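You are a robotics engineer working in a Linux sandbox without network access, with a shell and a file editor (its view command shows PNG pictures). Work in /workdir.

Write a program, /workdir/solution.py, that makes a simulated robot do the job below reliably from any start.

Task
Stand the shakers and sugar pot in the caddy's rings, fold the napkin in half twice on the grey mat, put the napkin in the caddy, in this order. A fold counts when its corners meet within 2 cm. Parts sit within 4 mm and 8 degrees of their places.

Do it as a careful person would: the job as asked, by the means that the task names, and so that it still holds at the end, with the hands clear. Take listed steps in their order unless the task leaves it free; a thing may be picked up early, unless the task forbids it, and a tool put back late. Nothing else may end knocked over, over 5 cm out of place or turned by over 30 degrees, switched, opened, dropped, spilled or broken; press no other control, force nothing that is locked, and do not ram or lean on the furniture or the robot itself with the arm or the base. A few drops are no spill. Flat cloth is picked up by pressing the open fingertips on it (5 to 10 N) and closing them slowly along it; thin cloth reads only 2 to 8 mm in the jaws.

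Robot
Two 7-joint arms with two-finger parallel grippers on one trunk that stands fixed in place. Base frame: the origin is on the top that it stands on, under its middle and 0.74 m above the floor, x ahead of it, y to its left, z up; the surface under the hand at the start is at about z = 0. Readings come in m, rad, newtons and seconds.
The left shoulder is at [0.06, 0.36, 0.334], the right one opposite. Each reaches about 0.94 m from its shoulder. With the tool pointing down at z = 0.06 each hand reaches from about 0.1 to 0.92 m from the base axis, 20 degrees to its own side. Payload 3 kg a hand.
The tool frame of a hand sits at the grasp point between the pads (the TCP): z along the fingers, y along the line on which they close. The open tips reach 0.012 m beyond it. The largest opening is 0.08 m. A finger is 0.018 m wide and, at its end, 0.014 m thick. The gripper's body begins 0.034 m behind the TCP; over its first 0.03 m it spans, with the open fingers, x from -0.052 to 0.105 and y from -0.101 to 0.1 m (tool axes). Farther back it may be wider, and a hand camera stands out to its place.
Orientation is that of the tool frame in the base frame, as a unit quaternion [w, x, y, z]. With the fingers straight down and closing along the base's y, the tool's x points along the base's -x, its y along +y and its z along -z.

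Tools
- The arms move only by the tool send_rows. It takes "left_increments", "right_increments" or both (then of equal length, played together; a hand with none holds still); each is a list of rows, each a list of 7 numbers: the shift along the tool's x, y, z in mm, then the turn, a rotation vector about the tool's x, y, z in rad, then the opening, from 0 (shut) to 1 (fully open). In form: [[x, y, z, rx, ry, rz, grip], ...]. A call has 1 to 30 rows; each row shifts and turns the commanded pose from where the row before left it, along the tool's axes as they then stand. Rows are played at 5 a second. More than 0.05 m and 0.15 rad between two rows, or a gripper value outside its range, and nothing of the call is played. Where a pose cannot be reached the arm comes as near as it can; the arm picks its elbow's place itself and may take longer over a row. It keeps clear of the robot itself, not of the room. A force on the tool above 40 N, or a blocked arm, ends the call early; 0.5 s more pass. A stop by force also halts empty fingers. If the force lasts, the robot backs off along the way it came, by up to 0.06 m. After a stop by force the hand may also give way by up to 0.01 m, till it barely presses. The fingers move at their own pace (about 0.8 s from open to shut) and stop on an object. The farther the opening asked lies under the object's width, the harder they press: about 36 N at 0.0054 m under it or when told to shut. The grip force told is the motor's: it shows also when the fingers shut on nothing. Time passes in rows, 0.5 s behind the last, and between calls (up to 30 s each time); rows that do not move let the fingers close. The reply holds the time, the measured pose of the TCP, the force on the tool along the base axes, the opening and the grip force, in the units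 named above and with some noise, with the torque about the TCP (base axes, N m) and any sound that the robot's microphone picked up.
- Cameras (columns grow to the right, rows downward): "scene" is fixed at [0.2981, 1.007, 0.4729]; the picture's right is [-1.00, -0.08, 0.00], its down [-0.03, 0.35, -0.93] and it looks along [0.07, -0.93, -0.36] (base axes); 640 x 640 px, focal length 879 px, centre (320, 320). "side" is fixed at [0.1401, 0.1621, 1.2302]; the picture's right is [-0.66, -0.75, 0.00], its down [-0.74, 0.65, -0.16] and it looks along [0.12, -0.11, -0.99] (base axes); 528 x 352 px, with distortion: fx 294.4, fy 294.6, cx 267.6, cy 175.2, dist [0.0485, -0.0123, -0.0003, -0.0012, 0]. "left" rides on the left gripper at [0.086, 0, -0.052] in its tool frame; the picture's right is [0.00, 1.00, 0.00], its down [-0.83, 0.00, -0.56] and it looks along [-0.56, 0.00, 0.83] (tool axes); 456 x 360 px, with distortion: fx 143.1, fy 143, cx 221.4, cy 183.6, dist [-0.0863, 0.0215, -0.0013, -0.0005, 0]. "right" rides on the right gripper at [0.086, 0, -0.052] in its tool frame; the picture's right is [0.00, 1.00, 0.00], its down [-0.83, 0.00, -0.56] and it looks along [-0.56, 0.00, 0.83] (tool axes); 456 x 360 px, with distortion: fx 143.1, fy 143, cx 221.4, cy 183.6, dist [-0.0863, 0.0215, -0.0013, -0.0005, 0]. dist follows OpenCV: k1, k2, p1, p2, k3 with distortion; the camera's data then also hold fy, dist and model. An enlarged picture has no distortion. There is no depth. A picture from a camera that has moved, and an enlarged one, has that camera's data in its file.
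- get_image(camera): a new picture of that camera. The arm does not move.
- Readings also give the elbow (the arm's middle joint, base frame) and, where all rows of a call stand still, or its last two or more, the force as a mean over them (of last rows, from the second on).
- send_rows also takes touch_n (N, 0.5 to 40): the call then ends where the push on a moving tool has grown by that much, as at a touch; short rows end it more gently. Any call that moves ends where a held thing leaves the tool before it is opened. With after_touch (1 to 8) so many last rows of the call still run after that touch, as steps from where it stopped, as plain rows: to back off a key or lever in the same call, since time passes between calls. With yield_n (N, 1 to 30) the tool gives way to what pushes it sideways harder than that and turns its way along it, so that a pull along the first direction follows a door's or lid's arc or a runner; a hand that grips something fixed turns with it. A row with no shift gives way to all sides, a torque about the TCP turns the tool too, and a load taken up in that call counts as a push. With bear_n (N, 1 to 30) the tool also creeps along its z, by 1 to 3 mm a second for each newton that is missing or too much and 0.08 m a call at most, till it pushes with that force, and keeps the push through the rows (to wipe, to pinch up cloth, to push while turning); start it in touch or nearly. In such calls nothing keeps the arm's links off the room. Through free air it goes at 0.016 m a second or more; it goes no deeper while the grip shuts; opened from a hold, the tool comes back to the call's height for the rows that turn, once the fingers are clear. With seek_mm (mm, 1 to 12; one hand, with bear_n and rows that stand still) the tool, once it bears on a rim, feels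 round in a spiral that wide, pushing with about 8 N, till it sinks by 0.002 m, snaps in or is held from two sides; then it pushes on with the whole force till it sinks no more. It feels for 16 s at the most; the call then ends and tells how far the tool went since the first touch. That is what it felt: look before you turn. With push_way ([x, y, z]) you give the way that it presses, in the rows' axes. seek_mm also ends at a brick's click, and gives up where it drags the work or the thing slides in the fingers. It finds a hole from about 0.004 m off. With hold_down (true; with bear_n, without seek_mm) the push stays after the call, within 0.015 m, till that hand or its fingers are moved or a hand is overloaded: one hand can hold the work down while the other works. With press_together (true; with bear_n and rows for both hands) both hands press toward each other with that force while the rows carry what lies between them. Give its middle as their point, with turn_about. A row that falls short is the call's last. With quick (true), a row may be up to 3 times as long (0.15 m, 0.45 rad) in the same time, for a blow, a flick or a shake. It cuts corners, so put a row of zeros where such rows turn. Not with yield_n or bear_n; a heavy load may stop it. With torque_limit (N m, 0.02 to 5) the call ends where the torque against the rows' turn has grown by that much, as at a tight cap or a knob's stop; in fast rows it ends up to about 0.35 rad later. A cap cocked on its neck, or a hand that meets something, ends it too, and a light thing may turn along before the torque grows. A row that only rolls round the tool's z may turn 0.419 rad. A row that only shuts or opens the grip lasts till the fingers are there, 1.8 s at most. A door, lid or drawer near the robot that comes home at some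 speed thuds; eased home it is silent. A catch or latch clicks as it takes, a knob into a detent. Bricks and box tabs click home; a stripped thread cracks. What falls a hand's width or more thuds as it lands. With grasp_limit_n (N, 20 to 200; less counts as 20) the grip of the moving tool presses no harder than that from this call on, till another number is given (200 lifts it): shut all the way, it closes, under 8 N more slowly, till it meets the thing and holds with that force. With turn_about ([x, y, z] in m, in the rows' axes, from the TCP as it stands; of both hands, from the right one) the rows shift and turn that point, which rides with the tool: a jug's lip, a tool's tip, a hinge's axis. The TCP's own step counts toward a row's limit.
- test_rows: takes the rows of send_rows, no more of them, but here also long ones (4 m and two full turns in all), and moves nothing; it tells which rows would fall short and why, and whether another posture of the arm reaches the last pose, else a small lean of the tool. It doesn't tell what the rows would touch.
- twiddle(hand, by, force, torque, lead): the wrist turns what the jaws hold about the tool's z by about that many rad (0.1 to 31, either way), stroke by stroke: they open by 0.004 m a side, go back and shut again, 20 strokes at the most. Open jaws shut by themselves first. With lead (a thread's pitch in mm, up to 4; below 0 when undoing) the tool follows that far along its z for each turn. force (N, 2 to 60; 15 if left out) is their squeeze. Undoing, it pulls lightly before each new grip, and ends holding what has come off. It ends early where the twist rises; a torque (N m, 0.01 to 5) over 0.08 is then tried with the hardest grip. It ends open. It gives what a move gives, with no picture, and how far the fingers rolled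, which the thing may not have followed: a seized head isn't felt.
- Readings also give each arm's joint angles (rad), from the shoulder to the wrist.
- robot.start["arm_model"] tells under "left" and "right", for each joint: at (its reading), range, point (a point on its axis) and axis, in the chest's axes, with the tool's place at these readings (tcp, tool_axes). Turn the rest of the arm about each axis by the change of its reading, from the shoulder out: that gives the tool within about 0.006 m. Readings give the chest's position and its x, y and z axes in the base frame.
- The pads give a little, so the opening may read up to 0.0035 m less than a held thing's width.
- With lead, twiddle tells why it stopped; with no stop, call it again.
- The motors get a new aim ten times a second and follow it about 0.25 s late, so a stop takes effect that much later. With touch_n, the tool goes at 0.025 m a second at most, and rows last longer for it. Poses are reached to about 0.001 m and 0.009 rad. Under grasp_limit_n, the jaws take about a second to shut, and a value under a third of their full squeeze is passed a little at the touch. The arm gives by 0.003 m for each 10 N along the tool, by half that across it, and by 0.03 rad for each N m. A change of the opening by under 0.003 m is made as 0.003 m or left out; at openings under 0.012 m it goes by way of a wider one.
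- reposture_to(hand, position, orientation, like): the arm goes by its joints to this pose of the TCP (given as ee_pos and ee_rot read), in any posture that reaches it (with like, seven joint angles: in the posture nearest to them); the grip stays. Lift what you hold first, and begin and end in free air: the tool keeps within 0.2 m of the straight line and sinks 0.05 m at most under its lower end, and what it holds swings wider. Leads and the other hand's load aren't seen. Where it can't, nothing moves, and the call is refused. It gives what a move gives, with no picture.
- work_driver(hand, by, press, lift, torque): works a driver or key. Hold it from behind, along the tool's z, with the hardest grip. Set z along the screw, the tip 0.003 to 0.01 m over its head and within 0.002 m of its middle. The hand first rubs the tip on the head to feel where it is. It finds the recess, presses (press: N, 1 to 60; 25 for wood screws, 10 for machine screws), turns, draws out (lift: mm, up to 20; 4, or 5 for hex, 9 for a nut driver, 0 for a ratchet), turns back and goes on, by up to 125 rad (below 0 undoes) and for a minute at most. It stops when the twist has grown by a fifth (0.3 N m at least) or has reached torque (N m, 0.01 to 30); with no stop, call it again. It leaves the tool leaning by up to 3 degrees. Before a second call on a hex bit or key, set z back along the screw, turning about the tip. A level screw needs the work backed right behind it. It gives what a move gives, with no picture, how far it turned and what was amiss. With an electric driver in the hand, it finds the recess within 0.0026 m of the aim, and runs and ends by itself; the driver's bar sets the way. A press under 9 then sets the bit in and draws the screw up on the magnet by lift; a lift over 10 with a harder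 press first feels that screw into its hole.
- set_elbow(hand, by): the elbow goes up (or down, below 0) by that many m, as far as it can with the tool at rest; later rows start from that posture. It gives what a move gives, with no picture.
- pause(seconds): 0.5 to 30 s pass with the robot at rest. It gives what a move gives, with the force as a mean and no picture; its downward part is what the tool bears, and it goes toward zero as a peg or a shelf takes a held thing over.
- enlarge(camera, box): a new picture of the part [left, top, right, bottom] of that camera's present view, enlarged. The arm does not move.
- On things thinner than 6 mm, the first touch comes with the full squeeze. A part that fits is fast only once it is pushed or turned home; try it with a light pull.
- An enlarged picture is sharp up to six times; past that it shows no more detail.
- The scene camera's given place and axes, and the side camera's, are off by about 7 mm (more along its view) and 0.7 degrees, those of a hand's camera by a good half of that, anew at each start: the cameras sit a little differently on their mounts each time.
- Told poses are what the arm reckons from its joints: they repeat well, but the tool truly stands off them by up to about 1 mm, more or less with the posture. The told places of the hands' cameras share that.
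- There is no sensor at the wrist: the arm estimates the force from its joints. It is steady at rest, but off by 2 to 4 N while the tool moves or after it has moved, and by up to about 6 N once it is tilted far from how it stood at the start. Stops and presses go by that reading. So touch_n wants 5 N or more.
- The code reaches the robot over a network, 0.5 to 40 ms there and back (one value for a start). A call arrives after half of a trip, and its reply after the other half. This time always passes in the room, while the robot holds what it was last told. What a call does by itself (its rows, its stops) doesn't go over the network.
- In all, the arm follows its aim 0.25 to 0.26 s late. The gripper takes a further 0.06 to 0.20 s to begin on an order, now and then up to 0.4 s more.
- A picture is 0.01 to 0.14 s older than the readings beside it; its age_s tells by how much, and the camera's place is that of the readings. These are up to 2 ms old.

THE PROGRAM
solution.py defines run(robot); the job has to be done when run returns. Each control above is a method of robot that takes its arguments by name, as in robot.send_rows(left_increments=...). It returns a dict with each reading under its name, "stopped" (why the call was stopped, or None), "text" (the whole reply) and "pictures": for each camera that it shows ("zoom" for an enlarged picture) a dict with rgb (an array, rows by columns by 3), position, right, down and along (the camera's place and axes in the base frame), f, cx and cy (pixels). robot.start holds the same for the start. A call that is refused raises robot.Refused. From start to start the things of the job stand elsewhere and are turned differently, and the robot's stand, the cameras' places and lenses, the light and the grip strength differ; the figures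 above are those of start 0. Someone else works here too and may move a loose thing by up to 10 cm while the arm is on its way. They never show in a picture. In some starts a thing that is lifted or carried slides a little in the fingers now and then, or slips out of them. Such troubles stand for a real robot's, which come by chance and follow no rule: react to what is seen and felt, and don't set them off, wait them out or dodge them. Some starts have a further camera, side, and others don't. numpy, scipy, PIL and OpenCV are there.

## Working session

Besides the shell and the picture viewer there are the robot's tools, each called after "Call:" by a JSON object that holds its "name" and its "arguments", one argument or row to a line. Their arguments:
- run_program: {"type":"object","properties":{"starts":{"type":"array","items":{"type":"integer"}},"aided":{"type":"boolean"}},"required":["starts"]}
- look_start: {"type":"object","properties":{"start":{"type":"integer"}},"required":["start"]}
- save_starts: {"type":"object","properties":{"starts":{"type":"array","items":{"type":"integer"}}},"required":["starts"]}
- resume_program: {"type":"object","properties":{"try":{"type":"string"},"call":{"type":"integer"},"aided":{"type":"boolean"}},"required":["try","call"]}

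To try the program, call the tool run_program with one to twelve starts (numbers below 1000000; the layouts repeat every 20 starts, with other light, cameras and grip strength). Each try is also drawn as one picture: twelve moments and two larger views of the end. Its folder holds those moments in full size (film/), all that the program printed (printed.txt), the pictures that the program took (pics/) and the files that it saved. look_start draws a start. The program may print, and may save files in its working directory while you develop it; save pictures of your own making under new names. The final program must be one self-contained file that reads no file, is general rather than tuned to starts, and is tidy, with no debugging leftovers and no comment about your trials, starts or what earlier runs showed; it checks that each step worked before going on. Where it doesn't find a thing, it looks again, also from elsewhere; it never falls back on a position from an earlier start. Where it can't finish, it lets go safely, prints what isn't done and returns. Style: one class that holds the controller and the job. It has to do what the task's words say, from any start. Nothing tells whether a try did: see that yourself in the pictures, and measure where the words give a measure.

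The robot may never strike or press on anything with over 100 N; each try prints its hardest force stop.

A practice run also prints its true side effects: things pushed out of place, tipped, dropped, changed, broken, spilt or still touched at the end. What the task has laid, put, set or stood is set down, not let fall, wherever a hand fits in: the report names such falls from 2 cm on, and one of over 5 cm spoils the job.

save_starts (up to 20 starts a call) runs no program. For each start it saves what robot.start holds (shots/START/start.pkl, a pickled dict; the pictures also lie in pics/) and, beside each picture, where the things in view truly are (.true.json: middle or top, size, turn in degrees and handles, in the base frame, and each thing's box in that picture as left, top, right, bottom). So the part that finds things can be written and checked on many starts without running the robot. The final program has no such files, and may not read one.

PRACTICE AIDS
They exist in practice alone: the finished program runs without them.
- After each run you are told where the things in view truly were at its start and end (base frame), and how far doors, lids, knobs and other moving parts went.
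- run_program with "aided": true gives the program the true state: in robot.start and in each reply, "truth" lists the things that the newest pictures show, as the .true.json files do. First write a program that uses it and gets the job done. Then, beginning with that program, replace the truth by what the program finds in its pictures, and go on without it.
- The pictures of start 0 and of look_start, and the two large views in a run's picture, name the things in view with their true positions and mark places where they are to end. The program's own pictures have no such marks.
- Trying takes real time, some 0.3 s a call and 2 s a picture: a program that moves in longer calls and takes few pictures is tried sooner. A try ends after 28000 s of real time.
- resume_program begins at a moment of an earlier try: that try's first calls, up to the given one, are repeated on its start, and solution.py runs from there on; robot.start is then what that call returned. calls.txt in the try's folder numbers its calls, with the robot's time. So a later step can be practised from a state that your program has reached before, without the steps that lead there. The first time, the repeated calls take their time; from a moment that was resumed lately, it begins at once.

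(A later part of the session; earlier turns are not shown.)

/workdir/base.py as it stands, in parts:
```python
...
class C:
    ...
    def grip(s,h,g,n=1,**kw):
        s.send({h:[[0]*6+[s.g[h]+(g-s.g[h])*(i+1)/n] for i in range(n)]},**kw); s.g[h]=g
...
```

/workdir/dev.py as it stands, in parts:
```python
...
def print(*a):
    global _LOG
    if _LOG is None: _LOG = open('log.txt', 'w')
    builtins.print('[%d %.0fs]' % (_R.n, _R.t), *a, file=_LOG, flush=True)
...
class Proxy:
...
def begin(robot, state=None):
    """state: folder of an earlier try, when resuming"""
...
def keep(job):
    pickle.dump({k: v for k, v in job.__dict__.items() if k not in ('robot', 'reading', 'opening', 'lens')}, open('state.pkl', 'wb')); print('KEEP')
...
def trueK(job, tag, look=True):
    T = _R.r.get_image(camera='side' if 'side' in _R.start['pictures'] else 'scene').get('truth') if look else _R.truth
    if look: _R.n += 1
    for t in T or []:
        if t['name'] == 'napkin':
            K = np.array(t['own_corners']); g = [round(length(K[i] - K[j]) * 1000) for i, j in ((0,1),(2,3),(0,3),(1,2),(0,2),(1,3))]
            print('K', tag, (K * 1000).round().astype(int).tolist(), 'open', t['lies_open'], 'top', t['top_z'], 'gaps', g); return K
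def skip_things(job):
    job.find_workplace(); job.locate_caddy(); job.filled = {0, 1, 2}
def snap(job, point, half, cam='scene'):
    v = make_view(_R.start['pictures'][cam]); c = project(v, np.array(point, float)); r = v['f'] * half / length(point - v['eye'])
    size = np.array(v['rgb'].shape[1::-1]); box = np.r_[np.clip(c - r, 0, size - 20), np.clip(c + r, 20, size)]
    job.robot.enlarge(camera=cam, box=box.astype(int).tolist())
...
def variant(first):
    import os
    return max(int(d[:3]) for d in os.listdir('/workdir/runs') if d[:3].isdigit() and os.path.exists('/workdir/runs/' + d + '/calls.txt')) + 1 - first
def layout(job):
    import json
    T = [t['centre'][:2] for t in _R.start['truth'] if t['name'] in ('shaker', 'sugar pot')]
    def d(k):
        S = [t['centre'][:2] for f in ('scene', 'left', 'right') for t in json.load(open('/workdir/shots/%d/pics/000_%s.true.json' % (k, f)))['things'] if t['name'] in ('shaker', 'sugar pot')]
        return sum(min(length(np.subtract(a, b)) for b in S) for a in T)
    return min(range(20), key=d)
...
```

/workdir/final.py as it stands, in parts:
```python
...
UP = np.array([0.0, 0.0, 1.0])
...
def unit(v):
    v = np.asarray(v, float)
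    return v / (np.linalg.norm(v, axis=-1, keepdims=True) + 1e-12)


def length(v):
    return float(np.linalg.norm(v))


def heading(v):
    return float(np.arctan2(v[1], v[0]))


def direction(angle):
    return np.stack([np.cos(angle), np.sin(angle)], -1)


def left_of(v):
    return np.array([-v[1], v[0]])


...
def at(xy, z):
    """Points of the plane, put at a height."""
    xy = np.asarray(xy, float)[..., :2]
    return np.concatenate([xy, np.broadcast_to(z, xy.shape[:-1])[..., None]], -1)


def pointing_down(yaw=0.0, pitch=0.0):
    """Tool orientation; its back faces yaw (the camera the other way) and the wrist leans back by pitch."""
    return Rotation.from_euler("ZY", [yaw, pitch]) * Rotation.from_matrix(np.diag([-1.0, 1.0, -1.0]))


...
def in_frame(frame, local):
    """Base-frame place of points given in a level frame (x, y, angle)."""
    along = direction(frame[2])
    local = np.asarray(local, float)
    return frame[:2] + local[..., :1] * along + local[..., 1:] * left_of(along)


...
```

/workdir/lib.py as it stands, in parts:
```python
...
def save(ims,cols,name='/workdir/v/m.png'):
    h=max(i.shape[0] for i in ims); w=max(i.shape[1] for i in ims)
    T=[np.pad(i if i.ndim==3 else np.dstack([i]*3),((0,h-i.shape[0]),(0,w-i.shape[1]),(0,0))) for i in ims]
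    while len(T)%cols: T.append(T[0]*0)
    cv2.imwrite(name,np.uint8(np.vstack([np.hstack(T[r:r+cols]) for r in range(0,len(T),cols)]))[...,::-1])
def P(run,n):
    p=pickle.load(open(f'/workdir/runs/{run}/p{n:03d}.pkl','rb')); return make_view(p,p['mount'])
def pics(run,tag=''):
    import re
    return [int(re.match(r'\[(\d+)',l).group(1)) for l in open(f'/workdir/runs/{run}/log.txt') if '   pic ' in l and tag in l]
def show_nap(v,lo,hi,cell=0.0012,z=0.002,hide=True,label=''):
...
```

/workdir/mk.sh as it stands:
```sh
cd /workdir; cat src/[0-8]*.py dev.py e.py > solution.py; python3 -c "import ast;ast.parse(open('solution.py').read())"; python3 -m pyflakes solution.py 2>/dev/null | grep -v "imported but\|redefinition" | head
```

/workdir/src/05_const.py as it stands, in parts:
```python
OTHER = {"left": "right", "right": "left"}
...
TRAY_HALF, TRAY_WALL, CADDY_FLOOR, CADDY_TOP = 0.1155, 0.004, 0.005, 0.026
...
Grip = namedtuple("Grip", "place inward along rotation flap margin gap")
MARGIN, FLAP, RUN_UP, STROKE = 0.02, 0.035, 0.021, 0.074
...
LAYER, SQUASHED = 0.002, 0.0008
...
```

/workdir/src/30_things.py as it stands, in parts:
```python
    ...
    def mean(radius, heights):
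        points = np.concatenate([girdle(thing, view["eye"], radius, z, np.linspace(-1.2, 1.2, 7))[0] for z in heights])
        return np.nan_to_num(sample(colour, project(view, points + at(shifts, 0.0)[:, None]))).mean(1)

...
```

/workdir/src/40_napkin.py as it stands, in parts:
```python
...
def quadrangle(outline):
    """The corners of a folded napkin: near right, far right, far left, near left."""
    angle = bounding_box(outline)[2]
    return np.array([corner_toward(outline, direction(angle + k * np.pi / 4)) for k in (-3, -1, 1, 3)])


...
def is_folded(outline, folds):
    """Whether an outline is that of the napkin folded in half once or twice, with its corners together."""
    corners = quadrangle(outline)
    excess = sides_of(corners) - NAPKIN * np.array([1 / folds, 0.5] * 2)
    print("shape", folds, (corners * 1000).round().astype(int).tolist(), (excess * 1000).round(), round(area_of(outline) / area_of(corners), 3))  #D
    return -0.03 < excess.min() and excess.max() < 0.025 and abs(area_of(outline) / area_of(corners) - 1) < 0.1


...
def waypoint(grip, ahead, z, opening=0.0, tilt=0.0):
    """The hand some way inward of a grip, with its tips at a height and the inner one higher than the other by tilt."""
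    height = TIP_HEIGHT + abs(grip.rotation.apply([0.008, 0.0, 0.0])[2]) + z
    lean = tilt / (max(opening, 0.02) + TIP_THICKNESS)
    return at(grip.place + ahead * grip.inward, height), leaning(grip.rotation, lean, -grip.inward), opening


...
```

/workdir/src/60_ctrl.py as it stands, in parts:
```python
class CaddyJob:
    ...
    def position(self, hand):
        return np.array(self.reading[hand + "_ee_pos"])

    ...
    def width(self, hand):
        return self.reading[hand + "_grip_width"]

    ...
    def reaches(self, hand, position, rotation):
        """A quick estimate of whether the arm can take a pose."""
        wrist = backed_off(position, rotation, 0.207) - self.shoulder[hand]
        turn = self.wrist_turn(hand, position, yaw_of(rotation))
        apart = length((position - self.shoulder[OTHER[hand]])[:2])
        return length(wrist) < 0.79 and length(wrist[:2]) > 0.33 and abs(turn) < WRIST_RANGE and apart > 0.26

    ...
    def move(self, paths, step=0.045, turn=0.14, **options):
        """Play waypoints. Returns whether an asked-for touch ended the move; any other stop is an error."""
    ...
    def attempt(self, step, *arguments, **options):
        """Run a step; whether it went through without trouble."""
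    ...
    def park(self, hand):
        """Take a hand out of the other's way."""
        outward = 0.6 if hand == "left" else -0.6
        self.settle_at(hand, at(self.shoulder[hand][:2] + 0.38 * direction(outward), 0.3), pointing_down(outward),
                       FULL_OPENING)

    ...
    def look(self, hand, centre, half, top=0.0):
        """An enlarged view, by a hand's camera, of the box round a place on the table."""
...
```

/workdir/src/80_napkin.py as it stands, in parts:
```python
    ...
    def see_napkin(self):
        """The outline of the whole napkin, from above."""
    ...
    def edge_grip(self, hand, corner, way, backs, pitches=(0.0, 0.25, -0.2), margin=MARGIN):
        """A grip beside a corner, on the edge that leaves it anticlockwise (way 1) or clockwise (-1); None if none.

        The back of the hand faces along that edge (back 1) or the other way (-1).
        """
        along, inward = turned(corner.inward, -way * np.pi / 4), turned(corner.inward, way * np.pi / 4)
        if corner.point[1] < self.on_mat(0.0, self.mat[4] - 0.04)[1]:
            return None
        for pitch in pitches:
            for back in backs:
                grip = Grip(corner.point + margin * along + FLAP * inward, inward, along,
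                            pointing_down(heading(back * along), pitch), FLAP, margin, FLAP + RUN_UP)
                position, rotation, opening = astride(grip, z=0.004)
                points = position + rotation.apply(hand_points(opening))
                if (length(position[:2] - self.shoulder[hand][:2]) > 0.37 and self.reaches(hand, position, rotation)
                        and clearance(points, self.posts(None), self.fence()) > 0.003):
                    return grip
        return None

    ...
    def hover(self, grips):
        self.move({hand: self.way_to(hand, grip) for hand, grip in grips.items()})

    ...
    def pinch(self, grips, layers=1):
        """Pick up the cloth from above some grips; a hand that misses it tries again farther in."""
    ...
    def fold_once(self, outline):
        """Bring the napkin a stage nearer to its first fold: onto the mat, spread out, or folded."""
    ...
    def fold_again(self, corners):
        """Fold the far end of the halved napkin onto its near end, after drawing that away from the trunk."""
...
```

View /workdir/v/m.png

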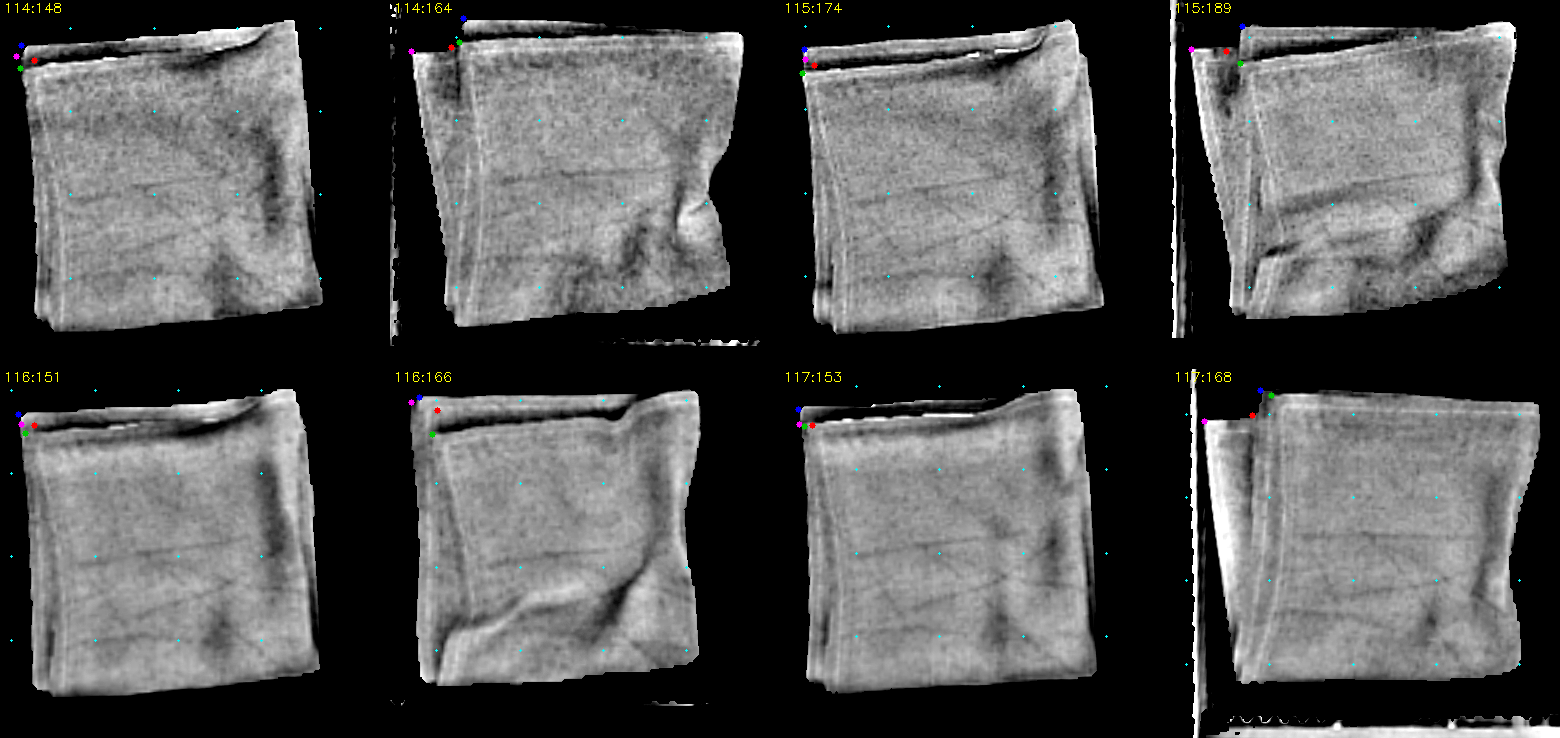

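```bash
cd /workdir && cat lib.py | head -40; cat > sn.py <<'EOF'
from lib import *
import re
# sn.py cols size pattern runs : raw pictures whose log line matches
cols,size=int(sys.argv[1]),int(sys.argv[2]); ims=[]
for run in sorted(sum([glob.glob('/workdir/runs/'+a) for a in sys.argv[4:]],[]),key=lambda d:(d[:17],int(d.split('start')[1]))):
    for l in open(run+'/log.txt'):
        if '   pic ' in l and re.search(sys.argv[3],l):
            n=int(re.match(r'\[(\d+)',l).group(1)); im=pickle.load(open(run+'/p%03d.pkl'%n,'rb'))['rgb']
            im=cv2.resize(np.uint8(im),None,fx=size/im.shape[1],fy=size/im.shape[1],interpolation=cv2.INTER_AREA); cv2.putText(im,run.split('start')[1]+':%d'%n,(3,14),0,.5,(255,0,0)); ims.append(im)
save(ims,cols)
EOF
python3 sn.py 4 400 'snap' '110_*'
```

```text
import glob,pickle,time,sys,json
for f in sorted(glob.glob('/workdir/src/[0-4]*.py')): exec(compile(open(f).read(),f,'exec'))
np.set_printoptions(precision=2,suppress=True,linewidth=200)
M18=pickle.load(open('/workdir/mounts018.pkl','rb'))
def V18(s,n):
    d=f'runs/018_start{s}'; p=pickle.load(open(f'/workdir/{d}/{n}.pkl','rb')); return make_view(p,M18[d][p['hand']])
def top(v,lo,hi,cell,z=0.0): return np.uint8(np.nan_to_num(sample(v['rgb'],project(v,at(floor_grid(lo,hi,cell),z)))))
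def save(ims,cols,name='/workdir/v/m.png'):
    h=max(i.shape[0] for i in ims); w=max(i.shape[1] for i in ims)
    T=[np.pad(i if i.ndim==3 else np.dstack([i]*3),((0,h-i.shape[0]),(0,w-i.shape[1]),(0,0))) for i in ims]
    while len(T)%cols: T.append(T[0]*0)
    cv2.imwrite(name,np.uint8(np.vstack([np.hstack(T[r:r+cols]) for r in range(0,len(T),cols)]))[...,::-1])
def P(run,n):
    p=pickle.load(open(f'/workdir/runs/{run}/p{n:03d}.pkl','rb')); return make_view(p,p['mount'])
def pics(run,tag=''):
    import re
    return [int(re.match(r'\[(\d+)',l).group(1)) for l in open(f'/workdir/runs/{run}/log.txt') if '   pic ' in l and tag in l]
def show_nap(v,lo,hi,cell=0.0012,z=0.002,hide=True,label=''):
    m=cloth_mask(v)
    if hide and v['picture'].get('caddy') is not None: m=hide_caddy(v,m,v['picture']['caddy'])
    o=outline_of(v,m,z); im=top(v,lo,hi,cell,z).copy()
    px=lambda p:(int(round((p[1]-lo[1])/cell)),int(round((p[0]-lo[0])/cell)))
    if o is not None:
        for p in o[::4]: cv2.circle(im,px(p),0,(255,0,0),-1)
        for c in corners_of(o):
            cv2.line(im,px(c.point),px(c.point+0.02*c.inward),(0,0,255),1); cv2.putText(im,'%d'%(100*c.merit),px(c.point-0.012*c.inward+[0.005,-0.01]),0,.4,(0,255,255))
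        label+=' %.2f'%(area_of(o)/NAPKIN**2)
    for t in v['picture'].get('truth') or []:
        if t['name']=='napkin':
            for k in t['own_corners']: cv2.circle(im,px(k),2,(255,0,255),-1)
    cv2.putText(im,label,(3,12),0,.45,(255,255,255)); return im
```

View /workdir/v/m.png

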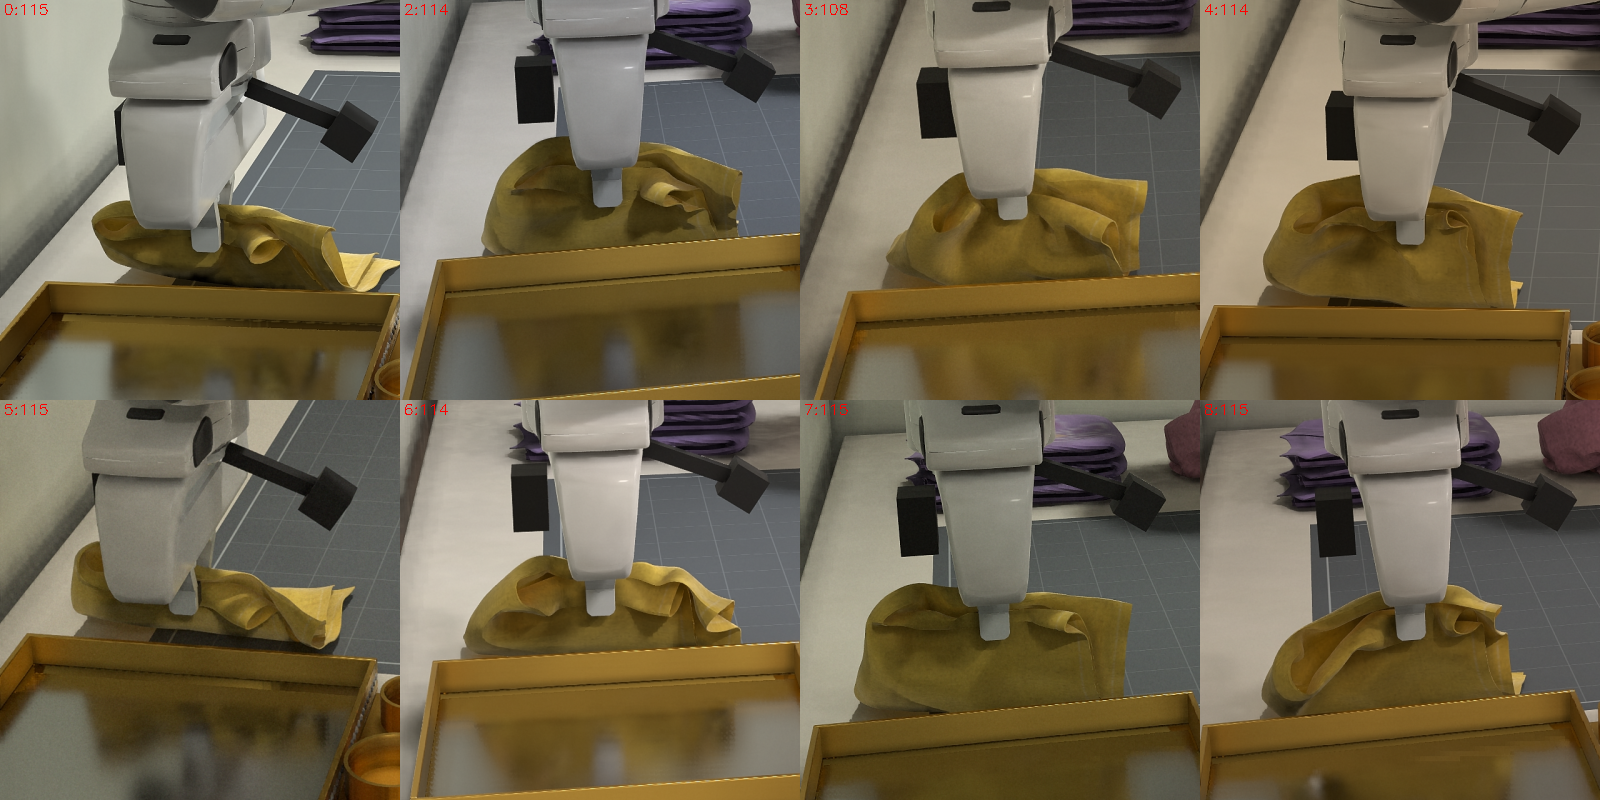

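```bash
cd /workdir && python3 - <<'EOF'
def sub(path, old, new):
    s = open(path).read(); assert old in s, old; open(path, 'w').write(s.replace(old, new, 1))
sub('src/60_ctrl.py', '''        apart = length((position - self.shoulder[OTHER[hand]])[:2])
''', '')
sub('src/60_ctrl.py', ' and apart > 0.26', '')
sub('src/80_napkin.py', '''                if (length(position[:2] - self.shoulder[hand][:2]) > 0.37 and self.reaches(hand, position, rotation)
''', '''                own, other = (length(position[:2] - self.shoulder[side][:2]) for side in (hand, OTHER[hand]))
                if (own > 0.37 and other > 0.26 and self.reaches(hand, position, rotation)
''')
EOF
for s in 114 115 116 117; do grep "K seen2" runs/111_start$s/log.txt | head -1 | cut -c1-30;  n=$(grep "K seen2" runs/111_start$s/log.txt | head -1 | sed 's/\[\([0-9]*\) .*/\1/'); sed -n "$((n-1)),$((n+2))p" runs/111_start$s/calls.txt | cut -c1-100; done
cat > e.py <<'EOF'
def tr(self, flap, shift, path, pics=False):
    c = quadrangle(self.see_napkin()); along = unit(c[2] - c[3]); inward = -left_of(along)
    g = Grip((c[2] + c[3]) / 2 + shift * along + flap * inward, inward, along, pointing_down(heading(along)), flap, .08, min(.08, flap + RUN_UP))
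    self.park("right"); self.hover({"left": g})
    g = self.pinch({"left": g}, 4)["left"]; trueK(self, "held")
    end = g._replace(place=in_frame(self.caddy, (.002 + shift, .095 - flap)), inward=-left_of(direction(self.caddy[2])), rotation=pointing_down(self.caddy[2]))
    def st(y, z): return waypoint(end._replace(place=in_frame(self.caddy, (.002 + shift, y))), 0, z)
    self.move({"left": [waypoint(g, -.01, .025), (at((g.place + st(-.19, 0)[0][:2]) / 2, path[0][1]), )]}, .012)
    for y, z in path:
        self.move({"left": [st(y + (.04 - flap) * (y > -.05), z)]}, .012); trueK(self, "y%d" % (y * 1000)); print("w", self.width("left"))
        if pics: snap(self, self.position("left") - [0, .04, .03], .13)
    self.move({"left": [st(.095 - flap, .012), st(.095 - flap, CADDY_FLOOR + .004)]}, .012)
    self.held, self.napkin = [], self.caddy[:2]
    wide = flap + .005
    self.attempt(self.carry, {"left": end}, [(-part * wide / 2, CADDY_FLOOR + 4 * SQUASHED - .002, part * wide) for part in (0, *np.linspace(0, 1, 12), 1)])
    self.move({"left": [(self.position("left") + z * UP,) for z in (0.01, 0.03, 0.1)]}, 0.02)
    self.see_napkin()
def state_of(robot):
    import json
    for s in (114, 115, 116, 117):
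        st = pickle.load(open('/workdir/runs/111_start%d/start.pkl' % s, 'rb'))
        t = float([l for l in open('/workdir/runs/111_start%d/log.txt' % s) if 'K seen2' in l][0].split()[1].rstrip('s]'))
        if abs(robot.start['t'] - t) < 3: return '/workdir/runs/111_start%d' % s
@guarded
def run(robot):
    job = begin(robot, state_of(robot))
    tr(job, .04, 0, ((-.19, .045), (-.14, .045), (-.11, .045), (-.08, .045), (-.05, .043), (-.02, .04), (.01, .033), (.045, .025)), True)
EOF
sh mk.sh
```

```text
[148 305s] K seen2 [[417, -283
147 304.7 s send_rows
148 304.7 s enlarge
149 307.6 s send_rows
150 309.1 s reposture_to
[174 352s] K seen2 [[419, -301
173 352.2 s send_rows
174 352.2 s enlarge
175 355.3 s send_rows
176 356.8 s reposture_to
[151 310s] K seen2 [[420, -295
150 309.6 s send_rows
151 309.6 s enlarge
152 312.5 s send_rows
153 313.9 s reposture_to
[153 323s] K seen2 [[422, -285
152 323.4 s send_rows
153 323.4 s enlarge
154 326.3 s send_rows
155 327.7 s reposture_to
```

Call:
{"name": "resume_program", "arguments": {
  "try": "111_start117",
  "call": 153,
  "aided": true
}}

```text
start 117: the program ran to its end; ended at 368 s after 40 calls; force stops 0; side effects: none; picture: runs/112_start117/film.png
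truly, at the start (base frame, m): shaker middle [0.285, 0.312, 0.037], turned 127.0 degrees; shaker middle [0.307, 0.252, 0.037], turned 102.0 degrees; sugar pot middle [0.408, 0.34, 0.037], turned 72.0 degrees; napkin middle [0.276, 0.108, 0.014], its own corners [[0.219, 0.187, 0.001], [0.19, 0.031, 0.001], [0.351, 0.022, 0.001], [0.353, 0.205, 0.001]], 30% lying open; grey mat top [0.4, -0.285, 0.0], turned 90.0 degrees; caddy top [0.575, 0.125, 0.005], turned 90.0 degrees; caddy middle [0.544, 0.125, 0.013], turned 90.0 degrees
truly, at the end (base frame, m): shaker middle [0.427, 0.202, 0.042], turned 7.0 degrees; shaker middle [0.427, 0.047, 0.042], turned 57.0 degrees; sugar pot middle [0.429, 0.124, 0.042], turned 74.0 degrees; napkin middle [0.579, 0.118, 0.01], its own corners [[0.511, 0.013, 0.016], [0.51, 0.037, 0.007], [0.497, 0.037, 0.012], [0.503, 0.045, 0.015]], 26% lying open; grey mat top [0.4, -0.285, 0.0], turned 90.0 degrees; caddy top [0.575, 0.125, 0.005], turned 90.0 degrees; caddy middle [0.544, 0.125, 0.013], turned 90.0 degrees
```

```bash
cd /workdir; d=$(ls -d runs/112*); grep -v "pic " $d/log.txt | cut -c1-150; python3 sn.py 4 400 'snap' '112_*'
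```

```text
[3 326s] K seen2 [[422, -285, 1], [423, -277, 2], [415, -283, 11], [425, -279, 13]] open 0.27 top 0.02 gaps [8, 11, 14, 13, 12, 11]
[7 340s] press [(np.float64(0.0141), 7.5, 0.588)]
[8 341s] w pinch [0.003]
[8 341s] tcp [[0.4898, -0.1524, 0.023], [0.3734, -0.5742, 0.3001]]
[9 341s] K held [[431, -302, 1], [431, -294, 2], [423, -297, 11], [434, -291, 13]] open 0.25 top 0.038 gaps [8, 13, 17, 12, 14, 12]
[12 345s] K y-190 [[486, -184, 4], [490, -174, 3], [481, -175, 11], [493, -171, 13]] open 0.22 top 0.071 gaps [11, 13, 17, 12, 12, 11]
[12 345s] w 0.003
[15 346s] K y-140 [[502, -146, 4], [504, -136, 3], [496, -138, 11], [507, -133, 13]] open 0.22 top 0.071 gaps [10, 12, 17, 11, 12, 11]
[15 346s] w 0.003
[18 347s] K y-110 [[504, -119, 5], [505, -108, 2], [496, -111, 11], [508, -105, 13]] open 0.22 top 0.071 gaps [11, 14, 17, 13, 13, 12]
[18 347s] w 0.003
[21 348s] K y-80 [[508, -98, 8], [509, -84, 2], [499, -87, 9], [509, -81, 11]] open 0.23 top 0.071 gaps [15, 12, 17, 13, 14, 9]
[21 348s] w 0.003
[24 350s] K y-50 [[508, -74, 9], [507, -55, 2], [496, -58, 4], [507, -55, 12]] open 0.24 top 0.069 gaps [20, 14, 19, 12, 21, 10]
[24 350s] w 0.003
[27 351s] K y-20 [[500, -33, 1], [503, -17, 15], [491, -17, 15], [498, -13, 24]] open 0.23 top 0.066 gaps [21, 12, 31, 12, 23, 11]
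[27 351s] w 0.003
[30 352s] K y10 [[509, 12, 52], [510, 12, 31], [498, 9, 32], [506, 14, 32]] open 0.22 top 0.06 gaps [21, 9, 20, 12, 23, 5]
[30 352s] w 0.003
[33 353s] K y45 [[510, 13, 19], [511, 30, 7], [499, 29, 13], [507, 35, 14]] open 0.25 top 0.05 gaps [21, 10, 23, 13, 20, 9]
[33 353s] w 0.003
[40 368s] K seen2 [[511, 13, 16], [510, 37, 7], [497, 37, 12], [503, 45, 15]] open 0.26 top 0.039 gaps [26, 10, 33, 14, 28, 13]
```

View /workdir/v/m.png

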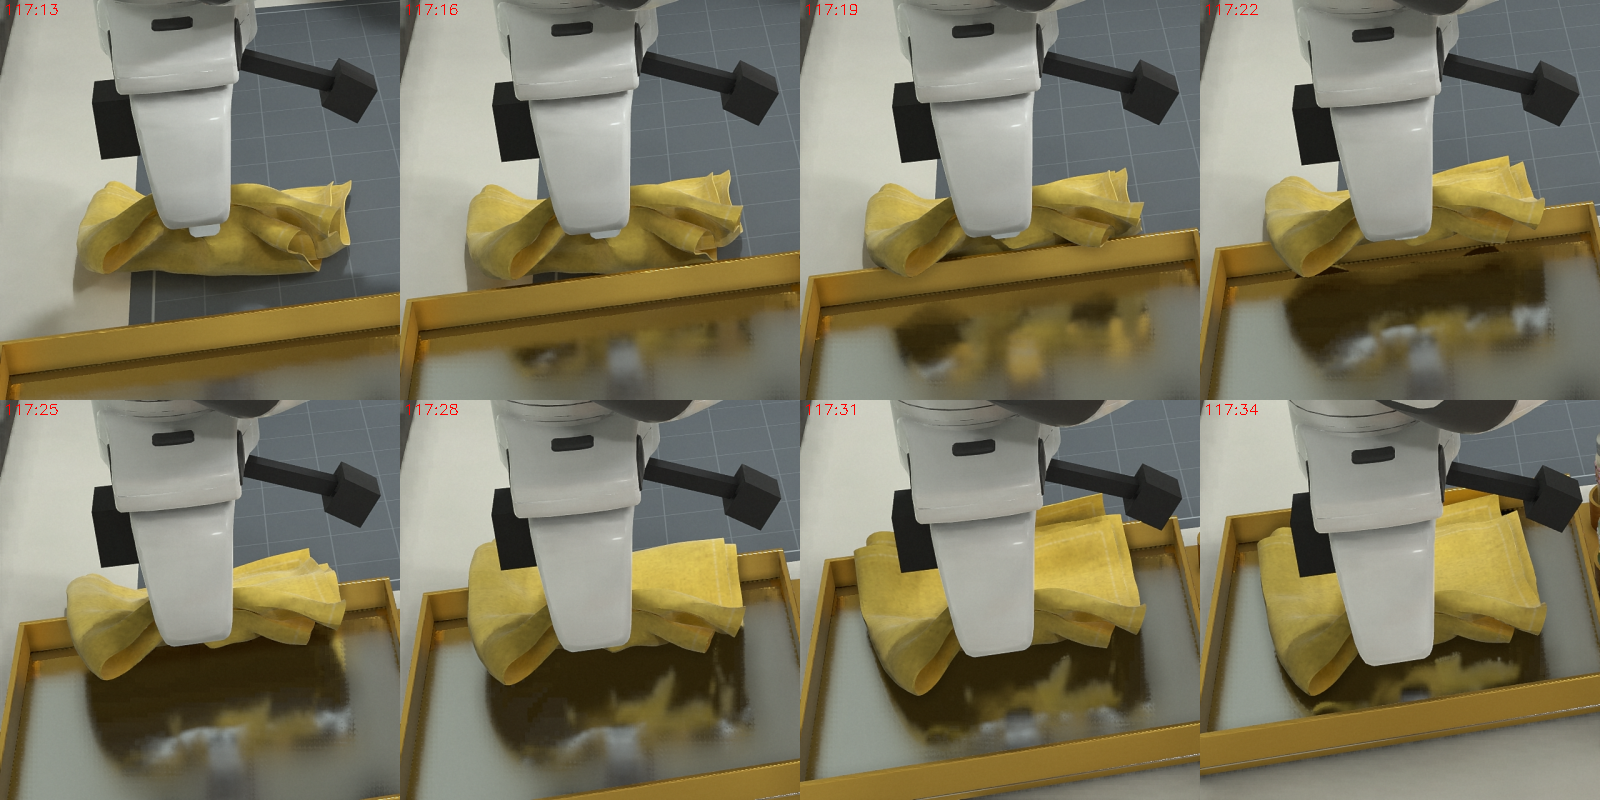

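```bash
cd /workdir && python3 - <<'EOF'
s=open('e.py').read()
i=s.index('@guarded')
s=s[:i]+'''LOW = ((-.19, .045), (-.08, .045), (-.02, .04), (.045, .025))
MIDP = ((-.19, .05), (-.11, .075), (-.02, .075), (.02, .06), (.045, .025))
HIGH = ((-.19, .06), (-.12, .12), (-.05, .125), (-.02, .1), (.02, .06), (.045, .025))
TILT = .0032
_astride = astride
def astride(grip, layers=1, part=1.0, z=0.0):
    if layers < 4: return _astride(grip, layers, part, z)
    return waypoint(grip, -part * grip.gap / 2, TILT / 2 - .0027 + z, part * grip.gap, TILT)
V = [(.0015, .04, 0, LOW), (.0032, .04, 0, MIDP), (.0032, .04, 0, HIGH), (.0032, .04, -.035, LOW), (.0032, .058, 0, LOW), (.0005, .04, 0, LOW)]
@guarded
def run(robot):
    global TILT
    v = V[variant(113) % len(V)]; job = begin(robot, state_of(robot)); print("VAR", v[:3], v[3][2]); TILT = v[0]
    tr(job, *v[1:])
'''
open('e.py','w').write(s)
EOF
cat > s10.py <<'EOF'
# s10.py runs: B,C,D - A (x y) at each logged phase
import sys,glob,re,ast,numpy as np
for d in sorted(sum([glob.glob(f'/workdir/runs/{a}*') for a in sys.argv[1:]],[])):
    out=[]; o=None; s=d[14:]
    for l in open(d+'/log.txt'):
        m=re.search(r'K ([\w-]+) (\[\[.*\]\])',l)
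        if '] VAR' in l: s+=l.split('VAR')[1].rstrip()
        if 'w pinch' in l and o is not None: out.append('w'+l.split('pinch ')[1].strip())
        if 'Trouble' in l: out.append('T')
        if m and (o is not None or m.group(1)=='seen2'):
            K=np.array(ast.literal_eval(m.group(2)))
            if o is None: o=K; first=True
            sp=np.linalg.norm(K[:,None]-K,axis=2).max()
            t=m.group(1)
            if t=='seen2': out.append('['+''.join('(%d %d)'%tuple((K[j]-K[0])[:2]) for j in (1,2,3))+' %d]'%sp+('' if first else ' at %d %d'%tuple(K[0,:2]))); first=False
            elif t=='held': out.append('push %d; '%(K-o)[:,1].mean()+','.join('%d'%(K[j]-K[0])[1] for j in (1,2,3)))
            elif t!='end': out.append(','.join('%d'%(K[j]-K[0])[1] for j in (1,2,3)))
    print(s,'\n    ',' '.join(out))
EOF
sh mk.sh
```

```text
(no output)
```

Call:
{"name": "resume_program", "arguments": {
  "try": "111_start117",
  "call": 153,
  "aided": true
}}

```text
start 117: the program ran to its end; ended at 364 s after 24 calls; force stops 0; side effects: none; picture: runs/113_start117/film.png
truly, at the start (base frame, m): shaker middle [0.285, 0.312, 0.037], turned 127.0 degrees; shaker middle [0.307, 0.252, 0.037], turned 102.0 degrees; sugar pot middle [0.408, 0.34, 0.037], turned 72.0 degrees; napkin middle [0.276, 0.108, 0.014], its own corners [[0.219, 0.187, 0.001], [0.19, 0.031, 0.001], [0.351, 0.022, 0.001], [0.353, 0.205, 0.001]], 30% lying open; grey mat top [0.4, -0.285, 0.0], turned 90.0 degrees; caddy top [0.575, 0.125, 0.005], turned 90.0 degrees; caddy middle [0.544, 0.125, 0.013], turned 90.0 degrees
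truly, at the end (base frame, m): shaker middle [0.427, 0.202, 0.042], turned 7.0 degrees; shaker middle [0.427, 0.047, 0.042], turned 57.0 degrees; sugar pot middle [0.429, 0.124, 0.042], turned 74.0 degrees; napkin middle [0.577, 0.079, 0.015], its own corners [[0.603, -0.075, 0.01], [0.598, -0.062, 0.002], [0.49, 0.042, 0.013], [0.498, 0.049, 0.023]], 33% lying open; grey mat top [0.4, -0.285, 0.0], turned 90.0 degrees; caddy top [0.575, 0.125, 0.005], turned 90.0 degrees; caddy middle [0.544, 0.125, 0.013], turned 90.0 degrees
```

Call:
{"name": "resume_program", "arguments": {
  "try": "111_start117",
  "call": 153,
  "aided": true
}}

```text
start 117: the program ran to its end; ended at 365 s after 26 calls; force stops 0; side effects: none; picture: runs/114_start117/film.png
truly, at the start (base frame, m): shaker middle [0.285, 0.312, 0.037], turned 127.0 degrees; shaker middle [0.307, 0.252, 0.037], turned 102.0 degrees; sugar pot middle [0.408, 0.34, 0.037], turned 72.0 degrees; napkin middle [0.276, 0.108, 0.014], its own corners [[0.219, 0.187, 0.001], [0.19, 0.031, 0.001], [0.351, 0.022, 0.001], [0.353, 0.205, 0.001]], 30% lying open; grey mat top [0.4, -0.285, 0.0], turned 90.0 degrees; caddy top [0.575, 0.125, 0.005], turned 90.0 degrees; caddy middle [0.544, 0.125, 0.013], turned 90.0 degrees
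truly, at the end (base frame, m): shaker middle [0.427, 0.202, 0.042], turned 7.0 degrees; shaker middle [0.427, 0.047, 0.042], turned 57.0 degrees; sugar pot middle [0.429, 0.124, 0.042], turned 74.0 degrees; napkin middle [0.58, 0.119, 0.01], its own corners [[0.514, 0.013, 0.017], [0.513, 0.037, 0.007], [0.498, 0.037, 0.012], [0.505, 0.045, 0.015]], 27% lying open; grey mat top [0.4, -0.285, 0.0], turned 90.0 degrees; caddy top [0.575, 0.125, 0.005], turned 90.0 degrees; caddy middle [0.544, 0.125, 0.013], turned 90.0 degrees
```

Call:
{"name": "resume_program", "arguments": {
  "try": "111_start117",
  "call": 153,
  "aided": true
}}

```text
start 117: the program ran to its end; ended at 366 s after 28 calls; force stops 0; side effects: none; picture: runs/115_start117/film.png
truly, at the start (base frame, m): shaker middle [0.285, 0.312, 0.037], turned 127.0 degrees; shaker middle [0.307, 0.252, 0.037], turned 102.0 degrees; sugar pot middle [0.408, 0.34, 0.037], turned 72.0 degrees; napkin middle [0.276, 0.108, 0.014], its own corners [[0.219, 0.187, 0.001], [0.19, 0.031, 0.001], [0.351, 0.022, 0.001], [0.353, 0.205, 0.001]], 30% lying open; grey mat top [0.4, -0.285, 0.0], turned 90.0 degrees; caddy top [0.575, 0.125, 0.005], turned 90.0 degrees; caddy middle [0.544, 0.125, 0.013], turned 90.0 degrees
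truly, at the end (base frame, m): shaker middle [0.427, 0.202, 0.042], turned 7.0 degrees; shaker middle [0.427, 0.047, 0.042], turned 57.0 degrees; sugar pot middle [0.429, 0.124, 0.042], turned 74.0 degrees; napkin middle [0.578, 0.118, 0.011], its own corners [[0.508, 0.018, 0.02], [0.505, 0.041, 0.006], [0.495, 0.041, 0.014], [0.505, 0.047, 0.017]], 26% lying open; grey mat top [0.4, -0.285, 0.0], turned 90.0 degrees; caddy top [0.575, 0.125, 0.005], turned 90.0 degrees; caddy middle [0.544, 0.125, 0.013], turned 90.0 degrees
```

Call:
{"name": "resume_program", "arguments": {
  "try": "111_start117",
  "call": 153,
  "aided": true
}}

```text
start 117: the program ran to its end; ended at 365 s after 25 calls; force stops 0; side effects: none; picture: runs/116_start117/film.png
truly, at the start (base frame, m): shaker middle [0.285, 0.312, 0.037], turned 127.0 degrees; shaker middle [0.307, 0.252, 0.037], turned 102.0 degrees; sugar pot middle [0.408, 0.34, 0.037], turned 72.0 degrees; napkin middle [0.276, 0.108, 0.014], its own corners [[0.219, 0.187, 0.001], [0.19, 0.031, 0.001], [0.351, 0.022, 0.001], [0.353, 0.205, 0.001]], 30% lying open; grey mat top [0.4, -0.285, 0.0], turned 90.0 degrees; caddy top [0.575, 0.125, 0.005], turned 90.0 degrees; caddy middle [0.544, 0.125, 0.013], turned 90.0 degrees
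truly, at the end (base frame, m): shaker middle [0.427, 0.202, 0.042], turned 7.0 degrees; shaker middle [0.427, 0.047, 0.042], turned 57.0 degrees; sugar pot middle [0.429, 0.124, 0.042], turned 74.0 degrees; napkin middle [0.557, 0.111, 0.013], its own corners [[0.464, 0.057, 0.021], [0.464, 0.068, 0.01], [0.464, 0.069, 0.025], [0.465, 0.076, 0.023]], 24% lying open; grey mat top [0.4, -0.285, 0.0], turned 90.0 degrees; caddy top [0.575, 0.125, 0.005], turned 90.0 degrees; caddy middle [0.544, 0.125, 0.013], turned 90.0 degrees
```

Call:
{"name": "resume_program", "arguments": {
  "try": "111_start117",
  "call": 153,
  "aided": true
}}

```text
start 117: the program ran to its end; ended at 365 s after 24 calls; force stops 0; side effects: none; picture: runs/117_start117/film.png
truly, at the start (base frame, m): shaker middle [0.285, 0.312, 0.037], turned 127.0 degrees; shaker middle [0.307, 0.252, 0.037], turned 102.0 degrees; sugar pot middle [0.408, 0.34, 0.037], turned 72.0 degrees; napkin middle [0.276, 0.108, 0.014], its own corners [[0.219, 0.187, 0.001], [0.19, 0.031, 0.001], [0.351, 0.022, 0.001], [0.353, 0.205, 0.001]], 30% lying open; grey mat top [0.4, -0.285, 0.0], turned 90.0 degrees; caddy top [0.575, 0.125, 0.005], turned 90.0 degrees; caddy middle [0.544, 0.125, 0.013], turned 90.0 degrees
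truly, at the end (base frame, m): shaker middle [0.427, 0.202, 0.042], turned 7.0 degrees; shaker middle [0.427, 0.047, 0.042], turned 57.0 degrees; sugar pot middle [0.429, 0.124, 0.042], turned 74.0 degrees; napkin middle [0.581, 0.115, 0.01], its own corners [[0.512, 0.017, 0.014], [0.515, 0.026, 0.009], [0.494, 0.037, 0.01], [0.516, 0.043, 0.017]], 26% lying open; grey mat top [0.4, -0.285, 0.0], turned 90.0 degrees; caddy top [0.575, 0.125, 0.005], turned 90.0 degrees; caddy middle [0.544, 0.125, 0.013], turned 90.0 degrees
```

Call:
{"name": "resume_program", "arguments": {
  "try": "111_start117",
  "call": 153,
  "aided": true
}}

```text
start 117: the program ran to its end; ended at 365 s after 24 calls; force stops 0; side effects: none; picture: runs/118_start117/film.png
truly, at the start (base frame, m): shaker middle [0.285, 0.312, 0.037], turned 127.0 degrees; shaker middle [0.307, 0.252, 0.037], turned 102.0 degrees; sugar pot middle [0.408, 0.34, 0.037], turned 72.0 degrees; napkin middle [0.276, 0.108, 0.014], its own corners [[0.219, 0.187, 0.001], [0.19, 0.031, 0.001], [0.351, 0.022, 0.001], [0.353, 0.205, 0.001]], 30% lying open; grey mat top [0.4, -0.285, 0.0], turned 90.0 degrees; caddy top [0.575, 0.125, 0.005], turned 90.0 degrees; caddy middle [0.544, 0.125, 0.013], turned 90.0 degrees
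truly, at the end (base frame, m): shaker middle [0.427, 0.202, 0.042], turned 7.0 degrees; shaker middle [0.427, 0.047, 0.042], turned 57.0 degrees; sugar pot middle [0.429, 0.124, 0.042], turned 74.0 degrees; napkin middle [0.578, 0.123, 0.01], its own corners [[0.494, 0.041, 0.01], [0.498, 0.048, 0.009], [0.488, 0.047, 0.012], [0.496, 0.051, 0.012]], 26% lying open; grey mat top [0.4, -0.285, 0.0], turned 90.0 degrees; caddy top [0.575, 0.125, 0.005], turned 90.0 degrees; caddy middle [0.544, 0.125, 0.013], turned 90.0 degrees
```

```bash
cd /workdir; python3 s10.py 11[2-8]
```

```text
112_start117 
     [(1 8)(-7 2)(3 6) 13] w[0.003] push -15; 8,5,11 10,9,13 10,8,13 11,8,14 14,11,17 19,16,19 16,16,20 0,-3,2 17,16,22 [(-1 24)(-14 24)(-8 32) 33] at 511 13
113_start117 (0.0015, 0.04, 0) (-0.02, 0.04) 
     [(1 8)(-7 2)(3 6) 13] w[0.0087] push -10; 8,2,4 5,64,62 7,92,93 11,129,131 12,118,123 [(-5 13)(-113 117)(-105 124) 163] at 603 -75
114_start117 (0.0032, 0.04, 0) (-0.02, 0.075) 
     [(1 8)(-7 2)(3 6) 13] w[0.0027] push -14; 9,4,12 11,9,13 13,9,15 20,20,27 9,9,15 17,16,23 [(-1 24)(-16 24)(-9 32) 33] at 514 13
115_start117 (0.0032, 0.04, 0) (-0.05, 0.125) 
     [(1 8)(-7 2)(3 6) 13] w[0.0024] push -15; 8,5,13 9,9,14 14,11,15 20,14,18 -1,-1,4 3,3,9 19,19,26 [(-3 23)(-13 23)(-3 29) 29] at 508 18
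116_start117 (0.0032, 0.04, -0.035) (-0.02, 0.04) 
     [(1 8)(-7 2)(3 6) 13] w[0.003] push -8; 7,1,11 8,8,13 10,12,15 13,17,23 11,12,19 [(0 11)(0 12)(1 19) 19] at 464 57
117_start117 (0.0032, 0.058, 0) (-0.02, 0.04) 
     [(1 8)(-7 2)(3 6) 13] w[0.0048] push -16; 8,9,20 7,16,23 8,16,25 6,13,17 8,20,27 [(3 9)(-18 20)(4 26) 27] at 512 17
118_start117 (0.0005, 0.04, 0) (-0.02, 0.04) 
     [(1 8)(-7 2)(3 6) 13] w[0.003] push -8; 8,2,5 7,3,4 7,2,5 6,6,4 7,5,8 [(4 7)(-6 6)(2 10) 10] at 494 41
```

```bash
cd /workdir && grep -h "press" runs/11[2-8]_start117/log.txt
python3 - <<'EOF'
s=open('e.py').read()
s=s.replace('''trueK(self, "held")
''','''self.look("left", self.position("left"), .045, .04); trueK(self, "held", False)
''',1).replace("def tr(self, flap, shift, path, pics=False):\n    c = quadrangle(self.see_napkin())","def tr(self, flap, shift, path, pics=False):\n    c = quadrangle(self.last)")
i=s.index('V = [(')
s=s[:i]+'''V = [(.0005, .04, 0, LOW), (.0005, .054, 0, LOW), (.0005, .047, -.015, LOW)]
def until(job, folds):
    for _ in range(8):
        job.last = o = job.see_napkin()
        if job.folds == folds: keep(job); return
        if job.folds: is_folded(o, 1); job.fold_again(quadrangle(o))
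        else: job.fold_once(o)
STARTS = [0, 2, 3, 4, 5, 6, 7, 8, 9, 10, 11, 13]
@guarded
def run(robot):
    global TILT
    job = begin(robot); v = V[STARTS.index(layout(job)) % len(V)]; print("VAR", v[:3], v[3][2]); TILT = v[0]
    skip_things(job); until(job, 2); is_folded(job.last, 2)
    tr(job, *v[1:])
'''
open('e.py','w').write(s)
EOF
sh mk.sh
```

```text
[7 340s] press [(np.float64(0.0141), 7.5, 0.588)]
[7 340s] press [(np.float64(0.014), 7.9, 0.653)]
[7 340s] press [(np.float64(0.0138), 8.0, 0.59)]
[7 340s] press [(np.float64(0.0139), 7.9, 0.586)]
[7 340s] press [(np.float64(0.0141), 6.9, 0.546)]
[7 341s] press [(np.float64(0.014), 7.7, 0.616)]
[7 340s] press [(np.float64(0.0141), 8.3, 0.691)]
```

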